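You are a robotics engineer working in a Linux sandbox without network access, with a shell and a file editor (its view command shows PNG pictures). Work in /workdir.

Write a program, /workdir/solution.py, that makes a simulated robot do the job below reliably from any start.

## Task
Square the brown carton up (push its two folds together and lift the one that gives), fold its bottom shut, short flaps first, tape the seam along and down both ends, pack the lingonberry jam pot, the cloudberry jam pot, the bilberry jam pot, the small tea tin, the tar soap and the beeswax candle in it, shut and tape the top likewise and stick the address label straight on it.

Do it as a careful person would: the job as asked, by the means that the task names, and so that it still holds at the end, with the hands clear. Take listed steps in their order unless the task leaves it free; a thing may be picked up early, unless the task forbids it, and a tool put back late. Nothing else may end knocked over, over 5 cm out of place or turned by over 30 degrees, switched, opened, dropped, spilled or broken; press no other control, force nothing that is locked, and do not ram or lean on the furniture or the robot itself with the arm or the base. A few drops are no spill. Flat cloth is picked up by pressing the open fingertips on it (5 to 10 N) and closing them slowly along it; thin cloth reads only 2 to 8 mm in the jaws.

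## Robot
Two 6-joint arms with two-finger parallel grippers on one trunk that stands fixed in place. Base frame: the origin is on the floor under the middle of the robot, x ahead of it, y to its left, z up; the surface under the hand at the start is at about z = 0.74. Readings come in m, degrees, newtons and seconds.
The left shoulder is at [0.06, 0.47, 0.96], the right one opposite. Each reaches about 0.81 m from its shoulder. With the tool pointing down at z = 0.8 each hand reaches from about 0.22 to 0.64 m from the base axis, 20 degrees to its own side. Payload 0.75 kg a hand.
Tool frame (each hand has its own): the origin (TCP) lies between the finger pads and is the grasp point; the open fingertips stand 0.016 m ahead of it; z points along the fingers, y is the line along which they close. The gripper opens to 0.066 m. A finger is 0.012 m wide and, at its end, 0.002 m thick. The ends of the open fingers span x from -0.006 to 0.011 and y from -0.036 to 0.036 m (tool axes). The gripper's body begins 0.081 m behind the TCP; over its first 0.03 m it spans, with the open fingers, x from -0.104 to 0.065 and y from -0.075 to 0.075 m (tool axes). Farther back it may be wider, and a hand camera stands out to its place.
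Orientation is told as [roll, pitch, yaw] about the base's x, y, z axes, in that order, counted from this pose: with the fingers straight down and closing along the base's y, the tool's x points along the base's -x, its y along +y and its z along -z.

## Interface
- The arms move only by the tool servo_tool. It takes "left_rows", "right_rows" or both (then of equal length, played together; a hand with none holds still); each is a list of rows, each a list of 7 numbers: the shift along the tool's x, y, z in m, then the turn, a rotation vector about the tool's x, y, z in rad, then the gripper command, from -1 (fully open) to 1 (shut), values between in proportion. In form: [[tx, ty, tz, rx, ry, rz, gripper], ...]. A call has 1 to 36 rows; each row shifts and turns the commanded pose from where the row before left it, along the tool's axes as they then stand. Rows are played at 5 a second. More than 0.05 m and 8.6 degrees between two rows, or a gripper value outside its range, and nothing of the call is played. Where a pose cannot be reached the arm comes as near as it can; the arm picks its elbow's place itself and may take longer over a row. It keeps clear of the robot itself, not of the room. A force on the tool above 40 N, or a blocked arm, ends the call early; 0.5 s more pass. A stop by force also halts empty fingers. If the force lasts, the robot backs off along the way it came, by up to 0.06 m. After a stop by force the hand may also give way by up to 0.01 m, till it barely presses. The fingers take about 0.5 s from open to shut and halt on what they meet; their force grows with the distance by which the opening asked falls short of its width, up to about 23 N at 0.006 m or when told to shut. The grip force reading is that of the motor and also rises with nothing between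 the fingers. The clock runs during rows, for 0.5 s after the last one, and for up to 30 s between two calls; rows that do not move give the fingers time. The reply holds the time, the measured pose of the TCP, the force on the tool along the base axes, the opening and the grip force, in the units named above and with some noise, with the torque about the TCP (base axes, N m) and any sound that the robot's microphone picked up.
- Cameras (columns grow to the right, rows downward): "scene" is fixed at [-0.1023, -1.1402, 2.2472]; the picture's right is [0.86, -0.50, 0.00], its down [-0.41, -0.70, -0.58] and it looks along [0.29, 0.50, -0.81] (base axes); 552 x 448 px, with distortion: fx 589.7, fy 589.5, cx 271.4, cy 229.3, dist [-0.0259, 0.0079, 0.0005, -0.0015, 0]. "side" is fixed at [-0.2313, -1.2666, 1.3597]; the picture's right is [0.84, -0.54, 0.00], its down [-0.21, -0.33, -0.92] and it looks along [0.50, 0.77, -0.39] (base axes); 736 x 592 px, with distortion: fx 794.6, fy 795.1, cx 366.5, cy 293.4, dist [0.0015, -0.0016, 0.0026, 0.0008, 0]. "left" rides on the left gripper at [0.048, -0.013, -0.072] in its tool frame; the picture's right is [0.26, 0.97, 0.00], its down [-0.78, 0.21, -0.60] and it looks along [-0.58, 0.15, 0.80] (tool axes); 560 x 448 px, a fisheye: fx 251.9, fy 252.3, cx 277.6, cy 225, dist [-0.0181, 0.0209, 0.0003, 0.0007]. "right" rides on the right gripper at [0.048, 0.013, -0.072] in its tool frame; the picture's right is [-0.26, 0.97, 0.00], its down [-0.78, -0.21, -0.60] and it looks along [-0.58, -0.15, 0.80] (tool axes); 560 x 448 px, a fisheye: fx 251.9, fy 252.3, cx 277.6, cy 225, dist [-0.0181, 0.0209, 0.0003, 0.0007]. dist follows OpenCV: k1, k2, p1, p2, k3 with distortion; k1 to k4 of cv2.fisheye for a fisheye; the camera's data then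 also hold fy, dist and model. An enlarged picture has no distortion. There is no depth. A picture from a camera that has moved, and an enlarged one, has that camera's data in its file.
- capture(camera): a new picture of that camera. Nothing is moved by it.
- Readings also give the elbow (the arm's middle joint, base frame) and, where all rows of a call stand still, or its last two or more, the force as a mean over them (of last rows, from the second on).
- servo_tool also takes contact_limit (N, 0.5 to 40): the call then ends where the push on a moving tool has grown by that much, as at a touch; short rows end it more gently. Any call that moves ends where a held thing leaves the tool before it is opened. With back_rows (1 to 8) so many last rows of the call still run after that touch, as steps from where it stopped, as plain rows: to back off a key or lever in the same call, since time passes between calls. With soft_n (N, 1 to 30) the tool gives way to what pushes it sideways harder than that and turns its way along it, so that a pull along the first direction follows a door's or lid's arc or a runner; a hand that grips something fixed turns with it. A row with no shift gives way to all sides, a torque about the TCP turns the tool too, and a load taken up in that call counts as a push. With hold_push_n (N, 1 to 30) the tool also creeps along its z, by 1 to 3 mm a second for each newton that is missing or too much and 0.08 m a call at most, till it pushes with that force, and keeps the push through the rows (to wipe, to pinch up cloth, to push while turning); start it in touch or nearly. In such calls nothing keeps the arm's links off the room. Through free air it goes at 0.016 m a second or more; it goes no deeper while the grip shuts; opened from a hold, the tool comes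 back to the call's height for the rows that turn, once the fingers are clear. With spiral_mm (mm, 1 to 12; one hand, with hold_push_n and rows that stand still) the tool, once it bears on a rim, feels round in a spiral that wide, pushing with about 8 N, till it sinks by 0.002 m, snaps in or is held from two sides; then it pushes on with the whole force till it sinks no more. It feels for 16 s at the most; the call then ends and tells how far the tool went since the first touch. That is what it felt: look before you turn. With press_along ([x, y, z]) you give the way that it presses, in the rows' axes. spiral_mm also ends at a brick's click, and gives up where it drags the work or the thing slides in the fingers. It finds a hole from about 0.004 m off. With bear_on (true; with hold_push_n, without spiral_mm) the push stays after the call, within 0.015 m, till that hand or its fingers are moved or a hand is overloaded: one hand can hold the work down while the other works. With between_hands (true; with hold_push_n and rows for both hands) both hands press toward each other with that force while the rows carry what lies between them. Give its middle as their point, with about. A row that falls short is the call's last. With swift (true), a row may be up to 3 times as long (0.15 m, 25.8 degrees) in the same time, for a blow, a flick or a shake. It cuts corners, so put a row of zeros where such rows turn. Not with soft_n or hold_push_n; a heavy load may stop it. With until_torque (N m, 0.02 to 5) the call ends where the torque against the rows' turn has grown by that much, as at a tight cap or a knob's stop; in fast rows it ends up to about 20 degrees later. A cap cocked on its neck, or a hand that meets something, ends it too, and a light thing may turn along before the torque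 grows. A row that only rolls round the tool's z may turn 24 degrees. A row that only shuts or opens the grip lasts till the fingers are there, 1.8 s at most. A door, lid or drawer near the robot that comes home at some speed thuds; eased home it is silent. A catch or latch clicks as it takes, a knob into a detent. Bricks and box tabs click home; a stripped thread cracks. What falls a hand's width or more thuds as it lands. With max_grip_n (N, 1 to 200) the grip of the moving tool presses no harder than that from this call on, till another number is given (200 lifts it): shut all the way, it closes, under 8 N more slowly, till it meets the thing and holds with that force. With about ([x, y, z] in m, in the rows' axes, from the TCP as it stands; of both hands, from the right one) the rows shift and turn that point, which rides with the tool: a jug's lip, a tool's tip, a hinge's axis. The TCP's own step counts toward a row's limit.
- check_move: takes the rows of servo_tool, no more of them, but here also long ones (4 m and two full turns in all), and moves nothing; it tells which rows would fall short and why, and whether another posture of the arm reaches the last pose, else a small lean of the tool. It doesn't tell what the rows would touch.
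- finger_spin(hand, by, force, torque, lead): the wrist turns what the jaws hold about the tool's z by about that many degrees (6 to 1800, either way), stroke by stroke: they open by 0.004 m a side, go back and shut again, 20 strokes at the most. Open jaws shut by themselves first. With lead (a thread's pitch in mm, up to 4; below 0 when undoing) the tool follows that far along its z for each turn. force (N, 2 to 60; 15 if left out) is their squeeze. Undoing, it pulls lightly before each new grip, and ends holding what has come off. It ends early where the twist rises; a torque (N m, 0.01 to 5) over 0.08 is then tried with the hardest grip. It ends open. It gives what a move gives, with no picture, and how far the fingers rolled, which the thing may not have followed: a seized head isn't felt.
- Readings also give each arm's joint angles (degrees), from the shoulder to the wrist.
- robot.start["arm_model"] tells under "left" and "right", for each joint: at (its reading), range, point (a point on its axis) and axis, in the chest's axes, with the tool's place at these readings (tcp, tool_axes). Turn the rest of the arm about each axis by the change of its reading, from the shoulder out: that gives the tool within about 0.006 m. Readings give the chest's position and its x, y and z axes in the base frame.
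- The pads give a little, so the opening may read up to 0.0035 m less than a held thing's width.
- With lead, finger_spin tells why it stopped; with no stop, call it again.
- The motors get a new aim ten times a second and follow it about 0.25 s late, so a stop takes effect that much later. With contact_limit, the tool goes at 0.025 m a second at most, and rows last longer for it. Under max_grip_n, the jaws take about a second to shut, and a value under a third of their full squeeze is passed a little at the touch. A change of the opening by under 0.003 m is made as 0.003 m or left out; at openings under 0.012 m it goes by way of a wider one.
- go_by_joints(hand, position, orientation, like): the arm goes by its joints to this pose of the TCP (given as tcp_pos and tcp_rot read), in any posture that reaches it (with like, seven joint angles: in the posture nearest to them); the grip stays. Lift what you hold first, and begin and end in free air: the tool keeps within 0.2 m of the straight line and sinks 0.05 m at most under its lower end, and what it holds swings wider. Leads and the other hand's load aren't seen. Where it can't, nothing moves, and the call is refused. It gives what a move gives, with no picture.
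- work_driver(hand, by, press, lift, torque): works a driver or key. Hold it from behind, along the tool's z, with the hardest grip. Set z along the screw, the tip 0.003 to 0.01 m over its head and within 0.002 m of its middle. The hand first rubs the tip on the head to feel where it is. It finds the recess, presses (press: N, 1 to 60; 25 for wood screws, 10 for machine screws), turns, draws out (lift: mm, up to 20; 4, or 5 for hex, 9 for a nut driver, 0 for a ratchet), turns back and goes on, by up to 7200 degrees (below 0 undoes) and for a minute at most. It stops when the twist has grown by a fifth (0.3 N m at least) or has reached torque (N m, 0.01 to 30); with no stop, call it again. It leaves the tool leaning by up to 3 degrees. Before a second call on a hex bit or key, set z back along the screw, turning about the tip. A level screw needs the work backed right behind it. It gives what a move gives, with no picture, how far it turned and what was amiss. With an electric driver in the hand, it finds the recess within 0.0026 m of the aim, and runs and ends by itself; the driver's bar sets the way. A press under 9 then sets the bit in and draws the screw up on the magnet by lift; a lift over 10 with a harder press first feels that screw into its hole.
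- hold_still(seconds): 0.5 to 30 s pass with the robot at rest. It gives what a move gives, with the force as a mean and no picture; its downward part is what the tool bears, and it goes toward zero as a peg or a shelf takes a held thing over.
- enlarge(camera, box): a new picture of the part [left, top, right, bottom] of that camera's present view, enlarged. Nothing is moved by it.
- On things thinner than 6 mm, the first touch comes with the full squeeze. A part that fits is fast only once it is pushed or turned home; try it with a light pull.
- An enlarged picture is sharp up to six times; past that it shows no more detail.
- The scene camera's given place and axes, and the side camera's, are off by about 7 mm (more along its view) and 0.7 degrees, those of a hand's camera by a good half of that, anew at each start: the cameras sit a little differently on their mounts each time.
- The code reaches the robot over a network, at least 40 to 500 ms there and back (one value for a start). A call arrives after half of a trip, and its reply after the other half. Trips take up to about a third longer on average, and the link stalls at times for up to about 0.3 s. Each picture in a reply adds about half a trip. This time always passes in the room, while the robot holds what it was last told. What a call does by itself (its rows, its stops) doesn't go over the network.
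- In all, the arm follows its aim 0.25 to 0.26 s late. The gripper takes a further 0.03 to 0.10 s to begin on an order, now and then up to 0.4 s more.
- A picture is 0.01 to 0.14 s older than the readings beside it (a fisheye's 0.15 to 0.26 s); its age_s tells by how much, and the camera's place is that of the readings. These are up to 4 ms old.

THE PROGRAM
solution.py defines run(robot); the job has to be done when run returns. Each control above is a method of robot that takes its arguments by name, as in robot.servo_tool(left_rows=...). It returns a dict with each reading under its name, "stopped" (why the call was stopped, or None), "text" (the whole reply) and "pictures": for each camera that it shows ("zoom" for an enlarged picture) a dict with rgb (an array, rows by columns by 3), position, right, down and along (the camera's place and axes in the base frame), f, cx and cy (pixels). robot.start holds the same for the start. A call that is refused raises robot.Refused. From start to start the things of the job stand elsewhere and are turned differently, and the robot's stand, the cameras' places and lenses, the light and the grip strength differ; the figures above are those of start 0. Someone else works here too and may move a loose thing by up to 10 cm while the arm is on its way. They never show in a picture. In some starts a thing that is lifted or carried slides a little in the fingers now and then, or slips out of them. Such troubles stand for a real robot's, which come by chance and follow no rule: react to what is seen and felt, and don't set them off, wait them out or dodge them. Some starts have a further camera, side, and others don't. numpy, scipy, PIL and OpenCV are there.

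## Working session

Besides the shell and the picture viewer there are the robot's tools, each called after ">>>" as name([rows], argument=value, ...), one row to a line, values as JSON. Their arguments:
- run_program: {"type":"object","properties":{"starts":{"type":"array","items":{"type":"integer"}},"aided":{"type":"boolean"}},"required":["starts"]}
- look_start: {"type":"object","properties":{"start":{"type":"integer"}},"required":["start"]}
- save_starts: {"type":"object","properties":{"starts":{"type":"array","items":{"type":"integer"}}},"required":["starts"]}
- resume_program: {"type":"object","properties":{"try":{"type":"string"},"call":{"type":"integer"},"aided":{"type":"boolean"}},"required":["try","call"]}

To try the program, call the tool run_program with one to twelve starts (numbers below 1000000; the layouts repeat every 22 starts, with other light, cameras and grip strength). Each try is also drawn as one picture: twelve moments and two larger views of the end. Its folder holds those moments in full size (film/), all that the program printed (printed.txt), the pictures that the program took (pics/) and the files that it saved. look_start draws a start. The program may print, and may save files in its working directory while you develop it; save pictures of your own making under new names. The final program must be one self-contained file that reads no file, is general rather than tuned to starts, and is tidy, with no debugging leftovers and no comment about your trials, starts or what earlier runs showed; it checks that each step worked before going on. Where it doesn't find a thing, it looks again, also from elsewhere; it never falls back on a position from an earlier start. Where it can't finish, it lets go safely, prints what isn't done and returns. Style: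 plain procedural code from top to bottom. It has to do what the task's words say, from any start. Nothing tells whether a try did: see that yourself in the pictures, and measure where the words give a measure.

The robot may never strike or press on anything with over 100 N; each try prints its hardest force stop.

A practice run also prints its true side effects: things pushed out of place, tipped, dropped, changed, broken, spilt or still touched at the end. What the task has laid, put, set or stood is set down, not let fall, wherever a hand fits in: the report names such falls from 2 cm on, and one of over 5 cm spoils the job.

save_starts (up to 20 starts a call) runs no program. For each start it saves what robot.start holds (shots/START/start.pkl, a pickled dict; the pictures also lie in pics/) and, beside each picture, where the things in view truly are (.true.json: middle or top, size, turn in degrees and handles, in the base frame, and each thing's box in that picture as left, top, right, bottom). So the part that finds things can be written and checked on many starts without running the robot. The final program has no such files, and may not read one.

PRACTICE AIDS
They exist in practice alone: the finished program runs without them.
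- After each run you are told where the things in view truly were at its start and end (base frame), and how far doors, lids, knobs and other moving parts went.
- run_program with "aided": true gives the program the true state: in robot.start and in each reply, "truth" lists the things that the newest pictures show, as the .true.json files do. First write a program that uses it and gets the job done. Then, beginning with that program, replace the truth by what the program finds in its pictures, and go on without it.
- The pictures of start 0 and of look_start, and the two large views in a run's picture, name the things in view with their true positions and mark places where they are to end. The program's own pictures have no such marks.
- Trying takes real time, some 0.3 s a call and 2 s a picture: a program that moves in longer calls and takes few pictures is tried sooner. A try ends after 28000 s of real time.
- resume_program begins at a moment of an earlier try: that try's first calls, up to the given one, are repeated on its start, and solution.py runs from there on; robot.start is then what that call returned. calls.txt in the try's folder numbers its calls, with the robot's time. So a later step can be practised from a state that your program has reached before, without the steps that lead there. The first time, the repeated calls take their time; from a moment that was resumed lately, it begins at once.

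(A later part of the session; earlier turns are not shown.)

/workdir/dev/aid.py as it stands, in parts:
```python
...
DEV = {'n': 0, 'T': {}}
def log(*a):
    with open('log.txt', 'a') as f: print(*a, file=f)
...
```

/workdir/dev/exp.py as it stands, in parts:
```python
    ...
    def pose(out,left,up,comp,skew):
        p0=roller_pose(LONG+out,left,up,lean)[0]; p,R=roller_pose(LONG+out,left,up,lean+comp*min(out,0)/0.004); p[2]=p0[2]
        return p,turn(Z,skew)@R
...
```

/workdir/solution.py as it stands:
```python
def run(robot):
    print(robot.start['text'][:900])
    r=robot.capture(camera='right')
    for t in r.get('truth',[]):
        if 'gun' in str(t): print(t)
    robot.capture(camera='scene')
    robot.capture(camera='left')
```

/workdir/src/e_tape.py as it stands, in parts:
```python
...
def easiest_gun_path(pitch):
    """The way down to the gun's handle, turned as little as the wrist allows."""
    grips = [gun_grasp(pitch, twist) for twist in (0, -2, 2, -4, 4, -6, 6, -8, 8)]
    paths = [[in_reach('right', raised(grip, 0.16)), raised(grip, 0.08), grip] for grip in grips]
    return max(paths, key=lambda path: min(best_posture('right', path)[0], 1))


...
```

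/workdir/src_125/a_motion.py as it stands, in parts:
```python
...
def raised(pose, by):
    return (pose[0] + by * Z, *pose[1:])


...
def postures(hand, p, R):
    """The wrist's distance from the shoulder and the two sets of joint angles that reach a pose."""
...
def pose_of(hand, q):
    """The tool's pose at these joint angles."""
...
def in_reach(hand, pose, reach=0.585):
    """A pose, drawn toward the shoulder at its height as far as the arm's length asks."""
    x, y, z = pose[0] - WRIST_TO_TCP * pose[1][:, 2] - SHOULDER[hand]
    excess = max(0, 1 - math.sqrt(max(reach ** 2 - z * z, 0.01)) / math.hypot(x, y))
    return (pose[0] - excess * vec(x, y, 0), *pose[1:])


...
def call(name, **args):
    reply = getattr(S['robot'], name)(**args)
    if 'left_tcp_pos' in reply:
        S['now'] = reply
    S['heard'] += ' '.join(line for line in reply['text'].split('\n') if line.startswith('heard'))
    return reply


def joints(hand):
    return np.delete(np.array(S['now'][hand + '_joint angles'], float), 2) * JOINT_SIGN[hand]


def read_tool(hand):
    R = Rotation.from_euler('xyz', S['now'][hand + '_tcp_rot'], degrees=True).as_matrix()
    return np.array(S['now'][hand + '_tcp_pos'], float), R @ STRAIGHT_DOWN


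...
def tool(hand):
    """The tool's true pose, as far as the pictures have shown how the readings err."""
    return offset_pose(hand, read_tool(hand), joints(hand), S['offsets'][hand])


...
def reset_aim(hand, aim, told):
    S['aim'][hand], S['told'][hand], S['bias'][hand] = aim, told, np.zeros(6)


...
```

```bash
cd /workdir && cat src/b_see.py
```

```text
# ---------------------------------------------------------------- pictures

COLOURS = {  # ranges of log(red / green), log(green / blue) and log brightness
    'table': ((0.38, 0.8), (-0.08, 0.23), (2.9, 5.2)), 'card': ((0.08, 0.4), (0.17, 0.47), (3.6, 5.6)),
    'brown': ((0.3, 0.8), (0.3, 1.2), (2.9, 5.2)), 'white': ((-0.12, 0.12), (-0.12, 0.12), (4.9, 6)),
    'yellow': ((0, 0.4), (0.55, 1.3), (4.45, 5.6)), 'orange': ((0.33, 0.7), (0.55, 2), (4.1, 5.4)),
    'red': ((0.85, 2), (-0.5, 0.35), (3.2, 5.2)), 'purple': ((0.25, 0.9), (-1, -0.15), (2.9, 5)),
    'green': ((-1, 0), (0.17, 0.7), (2.9, 5.2)), 'shaded table': ((0.66, 1.2), (0.15, 0.48), (2.5, 3.85))}
TABLE_TONE = vec(0.54, 0.075, 4.98)  # the table's two colour ratios and its log red, as COLOURS expects them
ARM_SPREAD = np.r_[0.9, 0.6, 0.6, 2.6, 2.2, 2.1, [0.015] * 3, [0.0035] * 3, [0.006] * 3]  # joints, foot, camera mount
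PICTURE_SPREAD = np.r_[[0.0015] * 3, [0.005] * 3]
FINGER = np.array([(0.01, 0, 0.016), (-0.005, 0, 0.016), (-0.026, 0, -0.066), (0.017, 0.048, -0.04), (0.01, 0.05, -0.066)])


def offset_effects(hand, q, point):
    """How a point of the hand's camera shifts and turns with each of the arm's offsets."""
    moved = [offset_pose(hand, (point, np.eye(3)), q, change) for change in 0.01 * np.eye(9)]
    return np.c_[np.array([np.r_[p - point, rotvec_of(R)] for p, R in moved]).T * 100, np.kron(np.eye(2), pose_of(hand, q)[1])]


def first_doubt():
    """The covariance of both arms' offsets before any picture: they cancel for a lowered tool ahead of its shoulder."""
    sureness = []
    for hand in HANDS:
        point = SHOULDER[hand] + vec(0.34, 0, -0.11)
        effects = offset_effects(hand, postures(hand, point, STRAIGHT_DOWN)[1][0], point)[:3] * (np.arange(15) < 9) / 0.002
        sureness.append(np.diag(ARM_SPREAD ** -2) + effects.T @ effects)
    return np.linalg.inv(block_diag(*sureness))


def place_camera(view, offsets, own=np.zeros(6)):
    eye, axes = offset_pose(view['hand'], view['read'], view['q'], offsets)
    error = view['effects'][:, 9:] @ offsets[9:] + own
    view['eye'], view['axes'] = eye + error[:3], spin(error[3:]) @ axes


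def project(view, points):
    d = (points - view['eye']) @ view['axes']
    r = np.hypot(d[..., 0], d[..., 1]) + 1e-9
    angle = np.arctan2(r, d[..., 2])
    radius = angle * np.polyval([*view['dist'][::-1], 1], np.minimum(angle ** 2, 2))
    return d[..., :2] * (radius / r)[..., None] * (view['f'], view['fy']) + (view['cx'], view['cy'])


def pixels(image, uv):
    """An image's values at an array of places. Ratings are stored as bytes and read from 0 to 1."""
    places = uv.reshape(-1, 2).astype(np.float32)
    rows = np.resize(places, (len(places) // 512 + 1, 512, 2))
    values = cv2.remap(image, rows, None, cv2.INTER_LINEAR).reshape(-1, *image.shape[2:])
    return values[:len(places)].reshape(uv.shape[:-1] + image.shape[2:]) / np.float32(255 if image.dtype == np.uint8 else 1)


def log_colours(view):
    return np.log(cv2.GaussianBlur(view['rgb'].astype(np.float32), (0, 0), 0.9) + 10)


def sort_colours(view):
    """Rate each pixel for each colour, after taking out the camera's cast."""
    (r, g, b), tone, rated = cv2.split(log_colours(view)), S['tone'][view['hand']], {}
    cast = TABLE_TONE - tone
    tint = np.dstack([r - g + cast[0] / tone[0] * (r - g), g - b + cast[1] / tone[0] * (r - g), (r + g + b) / 3 + 0.7 * cast[2]])
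    view['tint'] = tint = tint.astype(np.float32)
    for name, ranges in COLOURS.items():
        low, high = np.float32(ranges).T
        rated[name] = np.clip(np.minimum(tint - low, high - tint).min(axis=2) / 0.08 + 0.5, 0, 1)
    thing, lit = 1 - rated['table'], 1 - rated.pop('shaded table')
    rated.update(carton=np.maximum(rated['card'], 0.6 * rated['brown']), can=thing * lit * (1 - rated['card']), red=lit * rated['red'],
                 dark=np.clip((4 - tint[..., 2]) / 0.6, 0, 1) * thing)
    view.update({name: np.uint8(255 * rating + 0.5) for name, rating in rated.items()})


def in_sight(view, colour):
    """A colour's rating where neither the fingers nor the picture's rim are in the way."""
    return view[colour] * view['free'] / 255


def learn_casts(views):
    """Take each camera's colour cast from how it shows the table."""
    spots = grid(np.arange(0.33, 0.62, 0.01), np.arange(-0.75, 0.15, 0.01), [TABLE])
    for hand in HANDS:
        samples = [pixels(log_colours(view), project(view, spots))[pixels(view['free'], project(view, spots)) > 0.9]
                   for view in views if view['hand'] == hand]
        r, g, b = np.concatenate(samples).T
        reddish = (r - g > 0.25) & (g - b < 0.45 * (r - g))
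        if reddish.sum() > 200:
            S['tone'][hand] = np.median(np.c_[r - g, g - b, r][reddish], axis=0)
    for view in views:
        sort_colours(view)


def look(hand):
    """A picture from a hand's camera, with its colours sorted and the fingers masked."""
    picture = call('capture', camera=hand)['pictures'][hand]
    eye, axes = np.array(picture['position'], float), np.array([picture[k] for k in ('right', 'down', 'along')], float).T
    view = dict(picture, hand=hand, q=joints(hand), read=(eye, axes), eye=eye, axes=axes, effects=offset_effects(hand, joints(hand), eye))
    rows, columns = np.indices(picture['rgb'].shape[:2])
    free = ((np.hypot(columns - view['cx'], rows - view['cy']) < 1.1 * view['f']) & (rows < 405)).astype(np.uint8)
    p, R = read_tool(hand)
    for side in (-1, 1):
        corners = project(view, p + ((FINGER + gap(hand) / 2 * Y) * (1, side, 1)) @ R.T)
        cv2.fillConvexPoly(free, cv2.convexHull(corners.astype(np.int32)), 0)
    view['free'] = cv2.erode(free, np.ones((13, 13)), borderValue=0).astype(np.float32)
    sort_colours(view)
    place_camera(view, S['offsets'][hand])
    return view


# ---------------------------------------------------------------- shapes
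# A thing's state is its x, y and azimuth, and for the carton also the angles of its walls and flaps.

def arc(centre, radius, first, last, count):
    angles = np.radians(np.linspace(first, last, count))
    return centre + radius * np.c_[np.cos(angles), np.sin(angles), 0 * angles]


def cuboid_faces(centre, az, length, width, height):
    e, f = axes_of(az)
    foot = centre + np.outer((1, -1, -1, 1), length * e) + np.outer((1, 1, -1, -1), width * f)
    return [foot + height * Z] + [np.array([foot[k], foot[k - 1], foot[k - 1] + height * Z, foot[k] + height * Z]) for k in range(4)]


def can_faces(centre, radius, height, eye):
    """An upright cylinder's top and the part of its side that faces the eye."""
    way = (eye - centre)[:2]
    half = math.degrees(math.acos(min(0.98, radius / np.linalg.norm(way))))
    front = arc(centre, radius, azimuth(way) - half, azimuth(way) + half, 9)
    return [arc(centre + height * Z, radius, 0, 342, 20), np.r_[front, front[::-1] + height * Z]]


def carton_faces(middle, e, f, wall_angle, flaps):
    """The walls and flaps of a tube along e x f. Flaps are counted round from the long wall at -f, upper end first."""
    w, long = np.cross(e, f), (LONG + 0.0015) * e
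    short = (SHORT + 0.0015) * (math.cos(math.radians(wall_angle)) * e + math.sin(math.radians(wall_angle)) * f)
    corners, faces = [middle - short - long, middle - short + long, middle + short + long, middle + short - long], []
    for k in range(4):
        a, b, hinge = corners[k], corners[(k + 1) % 4], (0.048, 0.044)[k % 2] * w
        along = unit(b - a)
        faces.append(np.array([a - hinge, b - hinge, b + hinge, a + hinge]))
        for end, angle in ((1, math.radians(flaps[k])), (-1, math.radians(flaps[k + 4]))):
            out = FLAP * (math.cos(angle) * end * w + math.sin(angle) * np.cross(w, along))
            p, q = (a + 0.004 * along + end * hinge, b - 0.004 * along + end * hinge)[::end]
            faces.append(np.array([p, q, q + out, p + out]))
    return faces


def shape(name, state, eye):
    """A thing's faces, each with its colour."""
    c, az = vec(state[0], state[1], TABLE), state[2]
    e, f = axes_of(az)
    if name == 'flat':
        return [('carton', cuboid_faces(c + along * e, az, length, width, height)[0])
                for along, length, width, height in ((-0.03, 0.075, 0.1235, 0.0075), (0.1506, 0.105, 0.1258, 0.0113))]
    if name == 'carton':
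        return [('carton', face) for face in carton_faces(c + 0.003 * Z + SHORT * sloping(e, state[3]), e, Z, state[3], [0] * 8)]
    if name == 'box':
        flaps = [*state[4:8]] + [0 if S['crease'] == HIGH else 90] * 4
        return [('carton', face) for face in carton_faces(c + (S['crease'] - 0.048) * Z, e, f, state[3], flaps)]
    if name == 'gun':
        roll = c + 0.036 * e + 0.008 * f + 0.005 * Z
        reds = [arc(roll + 0.047 * Z, 0.036, 0, 342, 20), *cuboid_faces(c - 0.088 * e - 0.018 * f + 0.013 * Z, az, 0.063, 0.01, 0.027)]
        return [('orange', face) for face in can_faces(roll, 0.0555, 0.047, eye)] + [('red', face) for face in reds]
    if name in ('label', 'stuck'):
        return [('white', cuboid_faces(c, az, LABEL_END + 0.0018, 0.0395, LABEL_HEIGHT if name == 'label' else LOW)[0])]
    if name == 'sheet':
        return [('white', c + 0.003 * Z + np.outer((1, -1, -1, 1), 0.21 * f) + np.outer((0, 0, 1, 1), 0.297 * sloping(e, 60)))]
    if name == SOAP:
        return [('card', face) for face in cuboid_faces(c, az, 0.033, 0.022, 0.026)]
    if name == 'lying ' + SOAP:  # on its long edge
        return [('card', face) for face in cuboid_faces(c, az, 0.033, 0.013, 0.044)]
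    height, width, colour = GOODS[name.removeprefix('lying ')]
    colour = 'yellow' if colour == 'yellow' else 'can'
    if name in CANS:
        return [(colour, face) for face in can_faces(c + 0.002 * Z, width / 2, height - 0.0035, eye)]
    middle, T = c + width / 2 * Z, np.c_[Z, f, e if (eye - c) @ e > 0 else -e]
    return [(colour, middle + face @ T.T) for face in can_faces(-height / 2 * Z, width / 2, height, (eye - middle) @ T)]


def hidden(points, faces, eye):
    """Which points lie behind one of the four-cornered faces."""
    rays, behind = points - eye, np.zeros(len(points), bool)
    for corner, second, _, last in (face for face in faces if len(face) == 4):
        sides = np.array([second - corner, last - corner])
        normal, lengths = np.cross(*sides), np.linalg.norm(sides, axis=1)
        share = (corner - eye) @ normal / (rays @ normal + 1e-12)
        within = np.abs((eye + share[:, None] * rays - corner) @ sides.T / lengths - lengths / 2) < lengths / 2 + 0.002
        behind |= within.all(axis=1) & (share > 0) & ((1 - share) * np.linalg.norm(rays, axis=1) > 0.006)
    return behind


def edge_points(view, name, state):
    """Points on a thing's edges that no face of its own hides, each with the way out of its face in the picture."""
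    colours, faces = zip(*shape(name, state, view['eye']))
    corners, sizes = np.concatenate(faces), [len(face) for face in faces]
    following = np.concatenate([start + np.roll(np.arange(n), -1) for start, n in zip(np.cumsum([0] + sizes), sizes)])
    counts = np.ceil(np.linalg.norm(corners[following] - corners, axis=1) / 0.009 + 1e-6).astype(int)
    first = np.repeat(np.arange(len(corners)), counts)
    share = ((np.concatenate([np.arange(n) for n in counts]) + 0.5) / counts[first])[:, None]
    way, face = corners[following[first]] - corners[first], np.repeat(np.arange(len(faces)), sizes)[first]
    points = corners[first] + share * way
    uv = project(view, points)
    normal = (project(view, points + 0.01 * way) - uv)[:, ::-1] * (1, -1)
    covered, breadth = np.zeros(view['free'].shape, np.float32), np.zeros(len(faces))
    for k in range(len(faces)):
        outline = uv[face == k].astype(np.float32)
        breadth[k] = 2 * cv2.contourArea(outline, oriented=True) / (cv2.arcLength(outline, True) + 1e-9)
        cv2.fillPoly(covered, [outline.round().astype(np.int32)], 1)
    normal *= np.sign(breadth)[face, None]
    normal /= np.linalg.norm(normal, axis=1)[:, None] + 1e-12
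    edges = dict(first=first, second=following[first], share=share, point=points, uv=uv, normal=normal,
                 colour=np.array(colours)[face], breadth=np.abs(breadth)[face], rim=pixels(covered, uv + 3 * normal) < 0.5,
                 loose=(name in ('carton', 'box')) & (face % 3 > 0) & (first % 4 > 0))
    seen = ~hidden(points, faces, view['eye'])
    return {key: values[seen] for key, values in edges.items()}


def colour_at(view, colours, uv):
    values = np.zeros(uv.shape[:-1])
    for colour in set(colours):
        values[colours == colour] = pixels(view[colour], uv[colours == colour])
    return values


def pixel_gradient(view, points, normal):
    """How far points move along their normals in the picture as they are shifted along x, y and z."""
    return ((project(view, points + 1e-4 * np.eye(3)[:, None]) - project(view, points)) * normal).sum(axis=2).T * 1e4


def search(views, name, state, spots):
    """Rate spots for a thing that is turned as in state, from 0 to 1, by the colours' contrast across its outline."""
    if len(spots) > 4000:
        return np.concatenate([search(views, name, state, part) for part in np.array_split(spots, 2)])
    total, count = np.zeros(len(spots)), np.zeros(len(spots))
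    for view in views:
        place_camera(view, S['offsets'][view['hand']])
        edges = edge_points(view, name, state)
        rim = np.flatnonzero(edges['rim'])
        rim = rim[::len(rim) // 40 + 1]
        out = pixel_gradient(view, edges['point'][rim], edges['normal'][rim])
        out *= (0.011 if name in ('flat', 'carton', 'box', 'sheet') else 0.005) / np.linalg.norm(out, axis=1)[:, None]
        eye, centre, places = (p[..., 0] + 1j * p[..., 1] for p in (view['eye'], state, spots))
        swing = np.exp(1j * np.angle((eye - places) / (eye - centre)) * (name in CANS))
        probes = (edges['point'][rim] + np.array([-out, 1.4 * out]))[..., None, :]
        flat = (probes[..., 0] + 1j * probes[..., 1] - centre) * swing + places
        inside, outside = project(view, np.stack([flat.real, flat.imag, probes[..., 2] + 0 * flat.real], axis=-1))
        seen = pixels(view['free'], inside) * pixels(view['free'], outside) / max(len(rim), 1)
        total += (seen * (colour_at(view, edges['colour'][rim], inside) - colour_at(view, edges['colour'][rim], outside))).sum(axis=0)
        count += seen.sum(axis=0)
    return total / np.maximum(count, 0.8 + 0.1 * count)


def best_state(views, name, spots, azimuths, rest=()):
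    """The best rating among spots and azimuths, and its state. A second round takes the outline as it looks there."""
    for _ in range(2):
        ratings = np.array([search(views, name, vec(*np.median(spots, axis=0)[:2], az, *rest), spots) for az in azimuths])
        row, column = np.unravel_index(ratings.argmax(), ratings.shape)
        state, spots = vec(*spots[column, :2], azimuths[row], *rest), spots[column] + grid(*2 * [np.arange(-0.015, 0.016, 0.005)], [0])
    return ratings.max(), state


def match(view, name, state, width):
    """Pair a thing's edge points with the picture's edges within about width pixels."""
    edges = edge_points(view, name, state)
    seen = pixels(view['free'], edges['uv']) > 0.9
    edges = {key: values[seen] for key, values in edges.items()}
    steps = np.arange(-2.5 * width - 2.5, 2.5 * width + 2.6, 0.5)
    line = edges['uv'][:, None] + steps[:, None] * edges['normal'][:, None]
    tint, colour = pixels(view['tint'], line), colour_at(view, edges['colour'], line)
    change = np.linalg.norm((tint[:, 5:-3] - tint[:, 3:-5]) * (1.5, 1.5, 0.7), axis=2)
    peak = change[:, 1:-1] * (change[:, 1:-1] >= change[:, 2:]) * (change[:, 1:-1] > change[:, :-2])
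    pull = peak ** 2 / (peak ** 2 + 0.1 ** 2) * (0.25 + 0.75 * colour[:, :-10]) * (1 - 0.55 * edges['rim'][:, None] * colour[:, 10:])
    pull *= np.exp(-0.5 * (steps[5:-5] / width) ** 2) * pixels(view['free'], line[:, 5:-5])
    offset = pull @ steps[5:-5] / (pull.sum(axis=1) + 1e-9)
    return dict(edges, view=view, name=name, target=edges['uv'] + offset[:, None] * edges['normal'],
                weight=pull.sum(axis=1) / (pull.sum(axis=1) + 0.25))


def linearise(m, state):
    """How far a match's points miss their targets, and how that changes with the state and with the camera's pose."""
    view, points = m['view'], []
    for change in np.r_[np.zeros((1, len(state))), 1e-5 * np.eye(len(state))]:
        corners = np.concatenate([face for _, face in shape(m['name'], state + change, view['eye'])])
        points.append(corners[m['first']] * (1 - m['share']) + corners[m['second']] * m['share'])
    g = pixel_gradient(view, points[0], m['normal'])
    miss = ((m['target'] - project(view, points[0])) * m['normal']).sum(axis=1)
    return miss, ((np.array(points[1:]) - points[0]) * g).sum(axis=2).T * 1e5, -np.c_[g, np.cross(points[0] - view['eye'], g)]


def fit(views, guesses, widths=(7, 5, 3.5, 2.5, 2, 1.5), paired=None, learn=False):
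    """Fit things to pictures together with the errors of the cameras' poses; with learn, keep what that tells about the arms.

    Gives each thing's state and the share of its outline that the pictures bear out."""
    spreads = [vec(0.03, 0.03, 15, 5, 12, 12, 12, 12)[:len(state)] for state in guesses.values()]
    start = np.concatenate([*S['offsets'].values(), np.zeros(6 * len(views)), *guesses.values()])
    sureness = block_diag(np.linalg.inv(S['doubt']), np.diag(np.concatenate([PICTURE_SPREAD] * len(views) + spreads) ** -2))
    ends = np.cumsum([15, 15] + [6] * len(views) + [len(state) for state in guesses.values()])
    slots = dict(zip([*HANDS, *map(id, views), *guesses], np.split(np.arange(len(start)), ends)))
    x = start.copy()
    for width in [*([None] * 4 if paired else []), *widths]:
        for view in views:
            place_camera(view, x[slots[view['hand']]], x[slots[id(view)]])
        matches = [match(view, name, x[slots[name]], width) for view in views for name in guesses] if width else paired
        H, b = sureness.copy(), sureness @ (start - x)
        for m in matches:
            miss, by_state, by_camera = linearise(m, x[slots[m['name']]])
            J = np.c_[by_state, by_camera, by_camera @ m['view']['effects']]
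            used = np.r_[slots[m['name']], slots[id(m['view'])], slots[m['view']['hand']]]
            weight = m['weight'] / (9 + 0.2 * np.mean(miss ** 2) if len(miss) and not width else 9)
            H[np.ix_(used, used)] += J.T @ (J * weight[:, None])
            b[used] += J.T @ (weight * miss)
        x = x + np.linalg.solve(H, b)
    if learn:
        S['offsets'] = {hand: x[slots[hand]] for hand in HANDS}
        S['doubt'] = np.linalg.inv(H)[:30, :30] + 0.005 * first_doubt()
    rims = {name: np.concatenate([m['weight'][m['rim']] for m in matches if m['name'] == name]) for name in guesses}
    return {name: (x[slots[name]], rims[name].sum() / (0.75 * len(rims[name]) + 3)) for name in guesses}
```

```bash
cd /workdir && ls runs/123_start119/state_* && cat dev/exp.py | head -30 && grep -n "^def \|^_" dev/x.py && cat src/c_goods.py
```

```text
runs/123_start119/state_173.pk
runs/123_start119/state_187.pk
runs/123_start119/state_236.pk
runs/123_start119/state_29.pk
runs/123_start119/state_385.pk
runs/123_start119/state_414.pk
runs/123_start119/state_567.pk
runs/123_start119/state_648.pk
runs/123_start119/state_761.pk
runs/123_start119/state_797.pk
runs/123_start119/state_81.pk

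def zoom():
    call('enlarge', camera='right', box=[250, 60, 470, 236])
    T=DEV.get('last',{}); log('   flap', {k:round(t['now']) for k,t in T.items() if 'top flap' in k and 'now' in t}, T.get('inside',{}).get('top'))
def exp(cuts):
    S['box']=(vec(.373,-.11,TABLE),-5.836)
    steps = [(0, 0.06), (0, 0.015)] + [(a, np.interp(a, [30, 60], [-0.013, -0.007])) for a in range(0, 101, 10)]
    steps += [(80, 0.005), (60, 0.02), (55, 0.12)]
    path = [far_flap_pose(*short_crease(LOW, 1), *step) for step in steps]
    zoom()
    for a,b in zip(cuts,cuts[1:]):
        go('right', *path[a:b], speed=0.04 if a<13 else 0.08); log('  step',steps[b-1]); zoom()
def shot(tag):
    call('capture', camera='right'); snap(tool('right')[0]-0.05*Z,0.4,('scene',)); t=DEV['last'].get('red tape gun')
    log('  SHOT',tag, t and (t['tilt'],t['centre'],t['handles']), tool('right')[0].round(3), gap('right'), S['now']['right_gripper_force'])
def exp2():
    shot('as is')
    for n in (19,16,13,10):
        go('right', S['aim']['right'], rest=6, max_grip_n=n); shot(n)
    go('right', S['aim']['right'], rest=4, max_grip_n=200); shot('full')
def exp3():
    S['gun in hand']=True; S['cant']=0
    swing_gun(roller_pose(0.06, -0.2, 0.08, 10)); shot('swung')
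    put_gun_back(); shot('put back')
    take_gun(); shot('taken')
    swing_gun(roller_pose(0.06, -0.2, 0.08, 10)); shot('swung')
def flaps_now(tag):
    snap(S['box'][0]+LOW*Z,0.3,('scene',)); T=DEV.get('last',{}); log('  FLAPS',tag, {k:round(t['now']) for k,t in T.items() if 'top flap' in k and 'now' in t})
def exp4():
    S['box']=(vec(.373,-.11,TABLE),-5.836)
2:def flat(t): return vec(*t['centre'][:2],TABLE)
3:def peek(height):
5:def peek_carton():
7:def peek_label(hand=None):
12:def fresh_truth(name,n0):
14:def off_by(place,t,add=0,period=360):
16:def shadow(name,tell):
26:def tell_goods(n0): return ' | '.join(n[:4]+' '+off_by(p,fresh_truth(n,n0),0,180*(n==SOAP)) for n,p in S['goods'].items())
27:def tell_carton(n0):
30:def tell_thing(n0,hand,name): return name+' '+off_by(S[name],fresh_truth({'gun':'red tape gun','label':'address label'}[name],n0),90*(name=='label'))
31:def tell_box(n0,*a,**k):
42:def true_gun(t):
49:def true_roller():
54:def peek_roller():
61:_fb,_ft=find_box,find_tube
62:def extra(hand,target,az,pitch,d,tag):
64:def find_box(hands=HANDS,radius=0.12,**flaps):
69:def find_tube():
# ---------------------------------------------------------------- handling the goods

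GOODS = {  # height, width in the fingers and colour
    'lingonberry jam pot': (0.063, 0.048, 'red'), 'cloudberry jam pot': (0.063, 0.048, 'orange'),
    'bilberry jam pot': (0.063, 0.048, 'purple'), 'small tea tin': (0.068, 0.05, 'green'),
    'tar soap': (0.026, 0.044, 'card'), 'beeswax candle': (0.058, 0.042, 'yellow')}
SOAP = 'tar soap'
CANS = [name for name in GOODS if name != SOAP]


def hand_outline(opening):
    """Points on the hand, in the tool's axes."""
    points = []
    for z, x0, x1, y in ((0.016, -0.005, 0.009, 0.003), (-0.005, -0.011, 0.015, 0.012), (-0.026, -0.018, 0.022, 0.021),
                         (-0.047, -0.025, 0.028, 0.029)):
        points += [(x, s * (y + opening / 2), z) for x in (x0, x1) for s in (-1, 1)]
    points += [(x, y, z) for x in (-0.035, 0.027) for y in np.linspace(-0.075, 0.075, 5) for z in (-0.068, -0.1)]
    for x, z in ((0.065, -0.066), (0.065, -0.088), (-0.064, -0.113), (-0.102, -0.096), (-0.112, -0.13)):
        points += [(x, y, z) for y in (-0.023, 0.023)]
    points += [(x, y, z) for x, y in ((0.032, 0), (-0.032, 0), (0, 0.032), (0, -0.032)) for z in (-0.13, -0.17, -0.21)]
    return np.array(points)


HAND_OUTLINE = {OPEN: hand_outline(0.066), SHUT: hand_outline(0)}


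def block(centre, az, length, width, rounding, height):
    """An upright block: half its length and width, grown by rounding."""
    return vec(centre[0], centre[1], az, length, width, rounding, TABLE + height)


def lies(name):
    return name == SOAP or name in S['toppled']


def good_block(name):
    centre, az = S['goods'][name]
    height, width, _ = GOODS[name]
    if lies(name):
        return block(centre, az, 0.033, width / 2, 0, width if name in S['toppled'] else height)
    return block(centre, 0, 0, 0, width / 2, height)


def fixtures():
    """The gun, the label on its feeder, the robot's stand and the leaning sheet."""
    (gun, gun_az), (label, label_az), (sheet, sheet_az) = S['gun'], S['label'], S['sheet']
    blocks = [block(gun + 0.033 * heading(gun_az), 0, 0, 0, 0.056, 0.058), block(gun, gun_az, 0.155, 0.04, 0, 0.05),
              block(label + 0.026 * heading(label_az), label_az, 0.06, 0.06, 0, 0.076),
              block(label, label_az, 0.057, 0.038, 0, 0.076), block(vec(-0.13, 0), 0, 0.3, 0.7, 0, 0.093)]
    return blocks + [block(sheet + (0.2 + 0.5 * h) * heading(sheet_az), sheet_az, 0.2, 0.22, 0, h + 0.04)
                     for h in np.arange(0, 0.3, 0.04)]


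def box_block(c, az):
    return block(c, az, LONG + 0.005, SHORT + 0.005, 0, S['crease'] + FLAP)


def obstacles(but=None):
    """All that stands on the table; the carton comes last."""
    blocks = fixtures() + [good_block(name) for name in S['goods'] if name != but]
    if 'box' in S:
        return blocks + [box_block(*S['box'])]
    (O, az), angle = S['carton'], math.radians(S['wall angle'])
    return blocks + [block(O + 0.075 * math.cos(angle) * heading(az), az, 0.107 + 0.075 * abs(math.cos(angle)), 0.123, 0, 0.009 + 0.15 * math.sin(angle))]


def clearance(points, blocks):
    """How far each point is from the nearest block."""
    B = np.array(blocks)
    d = points[:, None, :2] - B[:, :2]
    cos, sin = np.cos(np.radians(B[:, 2])), np.sin(np.radians(B[:, 2]))
    u, v = np.abs(d[..., 0] * cos + d[..., 1] * sin) - B[:, 3], np.abs(d[..., 1] * cos - d[..., 0] * sin) - B[:, 4]
    flat = np.hypot(np.maximum(u, 0), np.maximum(v, 0)) + np.minimum(np.maximum(u, v), 0) - B[:, 5]
    return np.maximum(flat, points[:, None, 2] - B[:, 6]).min(axis=1)


def room_for(pose, blocks):
    return clearance(HAND_OUTLINE[SHUT if SHUT in pose[2:] else OPEN] @ pose[1].T + pose[0], blocks).min()


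def grasps(hand, name, centre, az, tilt, hold, slack=0, least_ease=1):
    """The ways to grip a good at a place and at the height hold, best first.

    On one that lies, the jaws may be askew by slack, and then lean sideways a little."""
    blocks, found = obstacles(but=name), []
    turns = [(a, 0, 0) for a in range(-180, 180, 15)]
    if lies(name) and az is not None:
        leans = (0,) if not slack else (0, -11, 11) if name == SOAP else (0, -11, 11, -22, 22)
        turns = [(az + half + askew, askew, lean) for half in (0, 180) for askew in range(-slack, slack + 1, 8) for lean in leans]
    for a, askew, lean in turns:
        pose = (centre + (hold + 0.0003 * abs(lean)) * Z, pointing(a, 90 - tilt) @ turn(X, lean))
        easy = min(max(ease(reach, q) for q in qs) for reach, qs in (postures(hand, *raised(pose, h)) for h in (0, 0.07)))
        room = room_for(pose, blocks) if easy > least_ease + 1 else 0
        if room > 0.007:
            found.append((min(room, 0.035) + 0.0005 * (min(easy, 25) - abs(askew) - 3 * abs(lean)), pose))
    return sorted(found, key=lambda g: -g[0])


def carry_path(name, first, last):
    """The lowest clear way from one grasp to another."""
    blocks = obstacles(but=name)
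    for height in (0.04, 0.07, 0.095, 0.125, 0.23):
        path = [raised(first, height), *between(raised(first, height), raised(last, height), 24)]
        feet = np.array([p * vec(1, 1, 0) + (TABLE + height - 0.005) * Z for p, R in path[1:-1]])
        if clearance(feet, blocks).min() > 0.045 and min(room_for(pose, blocks) for pose in path[3:-3]) > 0.02:
            break
    return [first, path[0], path[12], path[-1], last]


def plan_shift(name, spots, usable=lambda centre, az: True, least_ease=1):
    """A hand and a path that take a good to the first of the spots that will do."""
    centre, az = S['goods'][name]
    hold = 0.031 if name in S['toppled'] else 0.023 if name == SOAP else GOODS[name][0] - 0.012
    holds = {tilt: hold - tilt / 9000 for tilt in (0, 15, 30, 45, 52, 60)}
    picks = {(h, t): grasps(h, name, centre, az, t, holds[t], 24 if name == SOAP else 8, least_ease)[:4] for t in holds for h in HANDS}
    for spot in spots:
        plans = []
        for (hand, tilt), options in picks.items():
            puts = grasps(hand, name, spot, None, tilt, holds[tilt]) if options else []
            plans += sorted(((min(a[0], b[0]) + 0.2 * max(a[0], b[0]) - 0.0003 * tilt - 0.001 * steps_for(a[1], b[1], 1, 20), hand, a[1], b[1])
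                             for a in options for b in puts), key=lambda plan: -plan[0])[:10]
        for _, hand, first, last in sorted(plans, key=lambda plan: -plan[0]):
            if usable(spot, azimuth(last[1][:, 1]) - 90):
                path = carry_path(name, first, last)
                if best_posture(hand, [hover(first), first, *(raised(pose, 0.025) for pose in path[1:-1]), last, hover(last)])[0] > least_ease:
                    return hand, path
    return None


def hover(grasp, distance=0.17):
    """The pose from which the hand comes down to a grasp."""
    p, R = grasp[:2]
    return p + distance * unit(Z - R[:, 2]), R, OPEN


def park(hand):
    """Take a hand out of the other one's way."""
    pose = (SHOULDER[hand] + vec(0.3, -0.15 if hand == 'left' else 0.0, 0.1), STRAIGHT_DOWN, OPEN)
    if np.linalg.norm(tool(hand)[0] - pose[0]) > 0.03:
        travel(hand, pose)


def holding(hand, name):
    return 0.02 < gap(hand) < GOODS[name][1] + 0.007


def back_off(hand, name, pose):
    """Open the hand, draw it back from a grasp and see where the good stands."""
    set_grip(hand, OPEN, rest=4)
    go(hand, hover(pose, 0.09))
    seen = find_good(hand, name)
    go(hand, hover(pose))
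    if not seen:
        find_goods()


def pick_up(hand, name, path):
    """Look at a good from close by and grip it. Gives the pose in which it is held, if it is."""
    park('left' if hand == 'right' else 'right')
    (before, before_az), (p, R) = S['goods'][name], path[0]
    travel(hand, hover(path[0]), *path)
    go(hand, hover(path[0], 0.09))
    if not find_good(hand, name):
        go(hand, hover(path[0]))
        find_goods()
        return None
    centre, az = S['goods'][name]
    pose = (p + centre - before, turn(Z, wrap(az - before_az, 180) * lies(name)) @ R)
    go(hand, hover(pose, 0.04))
    trim(hand)
    if go(hand, pose, speed=0.08) and tool(hand)[0][2] < pose[0][2] + 0.009:
        set_grip(hand, SHUT, rest=5)
        if holding(hand, name):
            if name == SOAP:  # the jaws may have rolled it onto its edge, or off it
                S['toppled'] = S['toppled'] | {SOAP} if gap(hand) < 0.034 else S['toppled'] - {SOAP}
            return pose
    back_off(hand, name, pose)
    return None


def carry(hand, name, grasp, path):
    """Carry a gripped good along a path. Tells whether it got there; if not, it is on the table again."""
    S['bias'][hand][2] += 0.012  # a rising hand falls well short
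    if go(hand, path[0], speed=0.1) and holding(hand, name):
        trim(hand, gain=0.4)
        if go(hand, *path[1:], speed=0.14) and holding(hand, name):
            return True
    if holding(hand, name):
        shift(hand, 0.03 * Z)
        go(hand, raised(grasp, tool(hand)[0][2] - grasp[0][2]), raised(grasp, 0.02), speed=0.1)
        trim(hand)
        go(hand, grasp, speed=0.05)
    else:
        set_grip(hand, OPEN, rest=8)
        go(hand, raised(S['aim'][hand], 0.04), raised(hover(grasp, 0.09), max(0, tool(hand)[0][2] - grasp[0][2] - 0.04)))
    back_off(hand, name, grasp)
    return False


def shift_good(name, plan):
    """Try to set a good down at another spot on the table."""
    hand, path = plan
    grasp, put = pick_up(hand, name, path), path[-1]
    if grasp and carry(hand, name, grasp, [*path[1:-1], raised(put, 0.02)]):
        trim(hand)
        go(hand, put, speed=0.05)
        S['goods'][name] = (put[0] * vec(1, 1, 0) + TABLE * Z, azimuth(put[1][:, 1]) - 90)
        back_off(hand, name, put)


def plan_nudge(name):
    """A hand and a path that push a good into the open, and where it gets to. A fallen can is pushed along itself."""
    (centre, az), blocks, plans = S['goods'][name], obstacles(but=name), []
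    ways = az + (vec(0, 180) if name in S['toppled'] else np.arange(0, 360, 90 if name == SOAP else 30))
    for way, length in grid(ways, (0.05, 0.08, 0.11)):
        track = centre + np.outer(np.linspace(0, length, 9), heading(way))
        room = clearance(track, blocks)
        if room.min() < min(0.026, room[0]) - 0.004 or room[-1] < room[0] + 0.015 or table_margin(track[-1:])[0] < 0.06:
            continue
        half = 0.04 if lies(name) and abs(wrap(way - az, 180)) < 45 else 0.03
        steps = ((-0.02, 0.14), (-0.02, 0.012), (length / 3, 0.012), (length / 1.5, 0.012), (length, 0.012), (length - 0.02, 0.03))
        for R in (pointing(*turned) for turned in grid(range(0, 360, 20), (85, 70, 55, 42))):
            path = [tip_at(centre + (s - half) * heading(way) + up * Z, R, SHUT) for s, up in steps]
            low_touch = R[:, 2] @ heading(way) > (0 if lies(name) else 0.45)  # a can that is pushed high up falls over
            free = min(room_for(pose, blocks) for pose in path) if low_touch else 0
            plans += [(min(room[-1], 0.09) + 2 * min(free, 0.025) - 0.2 * length, hand, path, track[-1])
                      for hand in HANDS if free > 0.008 and best_posture(hand, path)[0] > 1]
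    return max(plans, key=lambda plan: plan[0])[1:] if plans else None


def nudge(name):
    """Try to push a good that the fingers cannot get round to where they can. Tells whether there was a way."""
    plan = plan_nudge(name)
    log('nudge', name, plan and plan[2])
    if plan:
        hand, path, goal = plan
        park('left' if hand == 'right' else 'right')
        travel(hand, *path)
        go(hand, raised(path[1], 0.07))
        trim(hand)
        if go(hand, path[1], speed=0.06):
            go(hand, *path[2:], speed=0.04)
            S['goods'][name] = (goal, S['goods'][name][1])
        lift_off(hand, 0.11)
        find_goods()
    return bool(plan)


def table_margin(spots):
    return np.minimum(spots[:, :2] - S['table'], S['table'] + TABLE_SIZE - spots[:, :2]).min(axis=1)


def free_spots(name, keep_out=()):
    """The places on the table where a good could stand with room for the fingers."""
    spots = table_spots(0.04)
    spots = spots[clearance(spots, obstacles(but=name)) > 0.052]
    return spots[clearance(spots, keep_out) > 0.028] if len(keep_out) else spots


def work_area():
    """What the hands and the carton sweep over till the box is packed."""
    (O, az), (P, pop_az), (W, box_az) = S['carton'], S['pop place'], S['box place']
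    start, goal, askew = O + 0.075 * heading(az), P + 0.075 * heading(pop_az), wrap(az - pop_az)
    margin = np.interp(abs(askew), [7, 30], [0.01, 0.04])
    zones = [block(start + s * (goal - start), az, 0.19, 0.13, 0, 1) for s in np.linspace(0.2, 1, 5)]
    zones += [block(goal, pop_az + s * askew, 0.18, 0.123, margin, 1) for s in np.linspace(0, 1, 6)]
    zones += [block(start, 0, 0, 0, 0.24, 1)] * (abs(askew) > 40)
    zones += [block(gun_grasp(90)[0] - 0.01 * heading(S['gun'][1]), S['gun'][1], 0.03, 0.06, 0.012, 1)]
    return zones + [block(P + 0.055 * heading(pop_az), pop_az, 0.325, 0.1, 0, 1),
                    block(P - 0.2 * heading(pop_az + 90), pop_az, 0.1, 0.2, 0, 1),
                    block(W - 0.035 * heading(box_az + 90), box_az, 0.105, 0.355, 0, 1),
                    block(W - 0.07 * heading(box_az + 90), box_az, LONG + 0.05, SHORT + 0.12, 0, 1)]


def goods_in(zones):
    names = [name for name, (centre, _) in S['goods'].items() if clearance(centre[None], zones)[0] < 0.018]
    return sorted(names, key=lambda name: -S['goods'][name][0][1])


def plan_parking(name, zones):
    """A way to set a good down outside of zones: near by, with room round it and in the right arm's reach."""
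    spots = free_spots(name, zones + [block(obstacles()[-1][:2], S['carton'][1], 0.182, 0.123, 0.07, 1)])
    room = np.minimum(clearance(spots, obstacles(but=name)), 0.08)
    left, right = (np.linalg.norm((spots - SHOULDER[hand])[:, :2], axis=1) for hand in HANDS)
    far = 0.3 * (right > 0.58) + 2 * np.maximum(np.minimum(left, right) - 0.58, 0)
    order = np.argsort(0.4 * np.linalg.norm(spots - S['goods'][name][0], axis=1) - 4 * room - 3 * np.minimum(table_margin(spots), 0.09) + far)
    return plan_shift(name, spots[np.r_[order[:9:3], order[20::70]]])


def clear_work_area():
    """Move the goods out of the carton's way, and also those that the box would later stand in front of."""
    zones = work_area() + [block(S['packing place'][0] + vec(0.24, 0.085, 0), 0, 0.14, 0.18, 0, 1)]
    for _ in range(20):
        for name in goods_in(zones):
            plan = plan_parking(name, zones)
            if plan:
                shift_good(name, plan)
                break
        else:
            if not any(nudge(name) for name in goods_in(work_area())):
                break
    if goods_in(work_area()):
        raise GiveUp('the goods could not be moved out of the way')


# ---------------------------------------------------------------- packing

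SLOTS = dict(zip(GOODS, ((1, -1), (-1, -1), (1, 1), (-1, 1), (0, 1), (0, -1))))  # along and across the box


def plan_packing(name, centre, az, least_ease):
    """The right hand's path that takes a good into its slot. The hand rolls to reach into the corners."""
    c, box_az = S['box']
    e, f = axes_of(box_az)
    along, across = SLOTS[name]
    tilt, hold = (28, 0.03) if lies(name) else (12, GOODS[name][0] - 0.003)  # the lean lifts the hand's camera over the flaps
    level = pointing(box_az + 90 * across, 90 - tilt)
    R = turn(f, -20 * along) @ level
    slot = c + 0.048 * along * e + 0.034 * across * f + (0.022 + 0.94 * hold if along else 0.013 + hold) * Z
    entry = slot * vec(1, 1, 0) - 0.008 * across * f - 0.008 * along * e + (TABLE + LOW + FLAP + 0.025 + hold) * Z
    for _, first in grasps('right', name, centre, az, tilt, hold)[:8]:
        top = hover(first, (entry[2] - first[0][2]) * 0.98)[:2]
        a0 = azimuth(first[1][:, 1]) - 90
        for swing in sorted(wrap(box_az + 90 * across - a0) + vec(0, -360, 360), key=abs)[:2]:
            way = [(top[0] + s * (entry - top[0]), pointing(a0 + s * swing, 90 - tilt)) for s in (0.25, 0.5, 0.75, 1)]
            path = [first, raised(first, 0.03), top, *way, (entry, R), (entry * vec(1, 1, 0) + (slot[2] + 0.03) * Z, R), (slot, R)]
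            if best_posture('right', [first, *(raised(pose, 0.02) for pose in path[1:-2]), *path[-2:]])[0] > least_ease:
                return path
    return None


def lower_into_box(name, entry, above, slot):
    """Set the held good down in its slot, or a little beside it where something is in the way."""
    for aside in np.outer((0, -0.012, 0.012, 0), heading(S['box'][1])) * (SLOTS[name][0] or 1):
        trim('right', free=Z)
        go('right', (above[0] + aside, above[1]), speed=0.1)
        if tool('right')[0][2] < above[0][2] + 0.03:
            trim('right')
            go('right', (slot[0] + aside, slot[1]), speed=0.05)
        if tool('right')[0][2] < slot[0][2] + 0.02:
            return
        log('   blocked in the box', name)
        go('right', raised(S['aim']['right'], 0.04), entry, speed=0.1)
    go('right', slot, speed=0.04, contact_limit=20)


def pack_good(name, path):
    grasp = pick_up('right', name, path)
    if grasp and carry('right', name, grasp, [raised(grasp, 0.03), *path[2:-2]]):
        lower_into_box(name, *path[-3:])
        set_grip('right', grip_for(GOODS[name][1] + 0.01), rest=3)
        peek(LOW)
        go('right', raised(S['aim']['right'], 0.03), raised(path[-3], 0.02), speed=0.1)
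        del S['goods'][name]
        find_box(['right'])


def plan_handing(name, least_ease):
    """A way to set a good down where the right hand can take it into the box."""
    spots = free_spots(name, [block(*S['box'], LONG + 0.05, SHORT + 0.08, 0, 1)])
    x = max(0.36, S['table'][0] + 0.09)
    handy = sorted((vec(x, -0.01), vec(x, -0.75)), key=lambda place: abs(place[1] - S['goods'][name][0][1]))
    spots = spots[np.concatenate([np.argsort(np.linalg.norm(spots[:, :2] - place, axis=1))[:360:15] for place in handy])]
    return plan_shift(name, spots, lambda centre, az: plan_packing(name, centre, az, least_ease + 1) is not None, min(least_ease, 1))


def try_packing(name):
    """Pack a good, with ever less easy postures, and move it first where it must be."""
    leaning = [flap for flap in FLAPS if S['flaps'][flap] > 14]
    if leaning:
        splay_flaps(leaning)
        find_box(**ALL_OPEN)
    for least_ease in (7, 7, 4, 4, 1, 1, 1, 1, -3, -3, -3, -3):
        if name not in S['goods']:
            return
        path = plan_packing(name, *S['goods'][name], least_ease)
        plan = None if path else plan_handing(name, least_ease)
        if path:
            pack_good(name, path)
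        elif plan:
            shift_good(name, plan)
        elif least_ease == 1:
            nudge(name)


def pack():
    bring_box(*S['packing place'])
    for name in 2 * list(GOODS):  # one that is hemmed in gets a second turn
        if name in S['goods']:
            try_packing(name)
    if S['goods']:
        raise GiveUp('not packed: ' + ', '.join(S['goods']))


def choose_places():
    """Where the carton is popped open and where the box stands: in both arms' reach and clear of what must stay."""
    edge, gun_y = S['table'][0], S['gun'][0][1]
    fixed, y = fixtures(), max(-0.18, gun_y + 0.38)
    far_edge = np.array([(0.123, s, TABLE) for s in np.arange(-0.27, 0.23, 0.02)])
    for x in np.arange(np.clip(S['carton'][0][0], edge + 0.12, max(0.4, edge + 0.12)), 0.305, -0.005):
        if clearance(far_edge + vec(x, y, 0), fixed).min() > 0.025:
            break
    S['pop place'] = (vec(x, y, TABLE), -87.0)
    for x in np.arange(max(0.37, edge + 0.112), edge + 0.11, -0.01):
        roomy = clearance(vec(x + 0.14, -0.125, TABLE)[None], fixed)[0] > 0.05
        if roomy:
            break
    S['box place'] = (vec(x, -0.115 + 0.5 * max(x - 0.38, 0 if roomy else -0.04), TABLE), -5.0)
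    S['packing place'] = (vec(max(0.37, x), -0.25, TABLE), -2.0)
    x = min(x, max(0.362, edge + 0.075))  # the left arm must reach lower for the top; the full box may overhang a little
    for x in np.arange(x, min(x, max(0.32, edge + 0.075)) - 0.001, -0.005):
        c = vec(x, -0.115 + 0.5 * max(0, x - 0.34), TABLE)
        if min(room_for(pose, fixed) for pose in left_flap_path(c + 0.013 * X, -5, LOW)) > 0.018:
            break
    S['top place'] = (c, -5.0)
```

```bash
cd /workdir && cat >> dev/exp.py <<'E'
def sync():
    S['now']=S['robot'].start
    for h in HANDS: reset_aim(h,tool(h),read_tool(h)); S['grip'][h]=OPEN if gap(h)>0.06 else SHUT
def gshot(tag):
    call('capture', camera='right'); t=DEV['last'].get('red tape gun')
    p,R=tool('right')
    log('  SHOT',tag, t and (t['tilt'],t['yaw'],t['centre'],((np.array(t['handles'][0])-p)@R*1000).round(),((np.array(t['centre'])-p)@R*1000).round()), gap('right'), S['now']['right_gripper_force'])
def exp9():
    sync(); S['offsets']={h:np.zeros(15) for h in HANDS}; sync()
    path=easiest_gun_path(75); pose=in_reach('right', raised(path[2], 0.22), 0.565)
    start, q0 = S['aim']['right'], joints('right')
    q1 = min(postures('right', *pose[:2])[1], key=lambda q: abs(q[4] - q0[4]))
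    w0, w1 = (p - WRIST_TO_TCP * R[:, 2] for p, R, *_ in (start, pose))
    gshot('start')
    for s in np.linspace(0.1, 1, 10):
        w, q = w0 + s * (w1 - w0), q0 + s * (q1 - q0)
        R = pose_of('right', np.r_[postures('right', w - WRIST_TO_TCP * Z, STRAIGHT_DOWN)[1][0][:3], q[3:]])[1]
        go('right',(w + WRIST_TO_TCP * R[:, 2], R), speed=0.15, rate=32); gshot(s)
E
python3 dev/mk.py 'exp9' 123_start119 236
```

```text
/workdir/runs/123_start119 236 236
```

>>> resume_program(try="125_start163", call=361, aided=true)

```text
start 163: the program ran to its end; ended at 644 s after 21 calls; force stops 0; side effects: parcel gun is still touched; picture: runs/127_start163/film.png
truly, at the start (base frame, m): brown carton middle [0.448, -0.206, 0.742], turned -69.0 degrees; lingonberry jam pot middle [0.614, -0.046, 0.771], turned -141.0 degrees; brown carton inside top [0.409, -0.222, 0.818], turned -69.0 degrees; cloudberry jam pot middle [0.404, 0.085, 0.771], turned 140.0 degrees; bilberry jam pot middle [0.515, 0.242, 0.771], turned -14.0 degrees; small tea tin middle [0.416, 0.276, 0.774], turned -126.0 degrees; tar soap middle [0.399, -0.024, 0.753], turned -167.0 degrees; beeswax candle middle [0.315, 0.12, 0.769], turned 53.0 degrees; address label middle [0.643, 0.073, 0.815], turned -79.0 degrees; brown carton left bottom flap middle [0.36, -0.208, 0.748], turned to 0.0 degrees (shut 90.0, open 0.0); brown carton left wall middle [0.437, -0.178, 0.748], turned to 2.0 degrees (shut 90.0, open 0.0); brown carton front bottom flap middle [0.367, -0.238, 0.742], turned to 0.0 degrees (shut 90.0, open 0.0); brown carton left top flap middle [0.514, -0.148, 0.748], turned to 0.0 degrees (shut 90.0, open 0.0); brown carton front top flap middle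 [0.528, -0.175, 0.742], turned to 0.0 degrees (shut 90.0, open 0.0); brown carton back bottom flap middle [0.422, -0.377, 0.751], turned to 0.0 degrees (shut 90.0, open 0.0); brown carton back wall middle [0.502, -0.346, 0.751], turned to 178.0 degrees (shut 90.0, open 0.0)
truly, at the end (base frame, m): lingonberry jam pot middle [0.636, -0.51, 0.771], turned 99.0 degrees; brown carton inside top [0.324, -0.125, 0.906], turned -179.0 degrees; cloudberry jam pot middle [0.447, -0.691, 0.771], turned 170.0 degrees; bilberry jam pot middle [0.515, 0.242, 0.771], turned -14.0 degrees; small tea tin middle [0.416, 0.276, 0.774], turned -126.0 degrees; tar soap middle [0.565, -0.721, 0.753], turned -111.0 degrees; beeswax candle middle [0.352, -0.665, 0.769], turned 53.0 degrees; address label middle [0.643, 0.073, 0.815], turned -79.0 degrees; red tape gun middle [0.519, -0.566, 0.949], turned -8.0 degrees; brown carton front bottom flap middle [0.323, -0.087, 0.912], turned to 90.3 degrees (shut 90.0, open 0.0); brown carton right bottom flap middle [0.252, -0.128, 0.908], turned to 90.0 degrees (shut 90.0, open 0.0); brown carton left bottom flap middle [0.389, -0.123, 0.908], turned to 90.0 degrees (shut 90.0, open 0.0); brown carton back bottom flap middle [0.318, -0.164, 0.912], turned to 90.2 degrees (shut 90.0, open 0.0); brown carton right wall middle [0.214, -0.127, 0.864], turned to 87.4 degrees (shut 90.0, open 0.0); brown carton left wall middle [0.427, -0.124, 0.864], turned to 87.4 degrees (shut 90.0, open 0.0); brown carton back wall middle [0.318, -0.202, 0.864], turned to 92.6 degrees (shut 90.0, open 0.0)
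truly, parts that move: brown carton left bottom flap turns from 90 (shut) to 0 (open) degrees: 0 at the start, 0 to 90 on the way, 90 at the end; brown carton left wall turns from 90 (shut) to 0 (open) degrees: 2 at the start, 2 to 87.4 on the way, 87.4 at the end; brown carton front bottom flap turns from 90 (shut) to 0 (open) degrees: 0 at the start, 0 to 90.3 on the way, 90.3 at the end; brown carton left top flap turns from 90 (shut) to 0 (open) degrees: 0 at the start, 0 to 0 on the way, 0 at the end; brown carton front top flap turns from 90 (shut) to 0 (open) degrees: 0 at the start, 0 to 0 on the way, 0 at the end; brown carton back bottom flap turns from 90 (shut) to 0 (open) degrees: 0 at the start, 0 to 90.2 on the way, 90.2 at the end; brown carton back wall turns from 90 (shut) to 0 (open) degrees: 178 at the start, 92.6 to 178 on the way, 92.6 at the end; brown carton right bottom flap turns from 90 (shut) to 0 (open) degrees: 90 at the start, 90 to 90 on the way, 90 at the end
```

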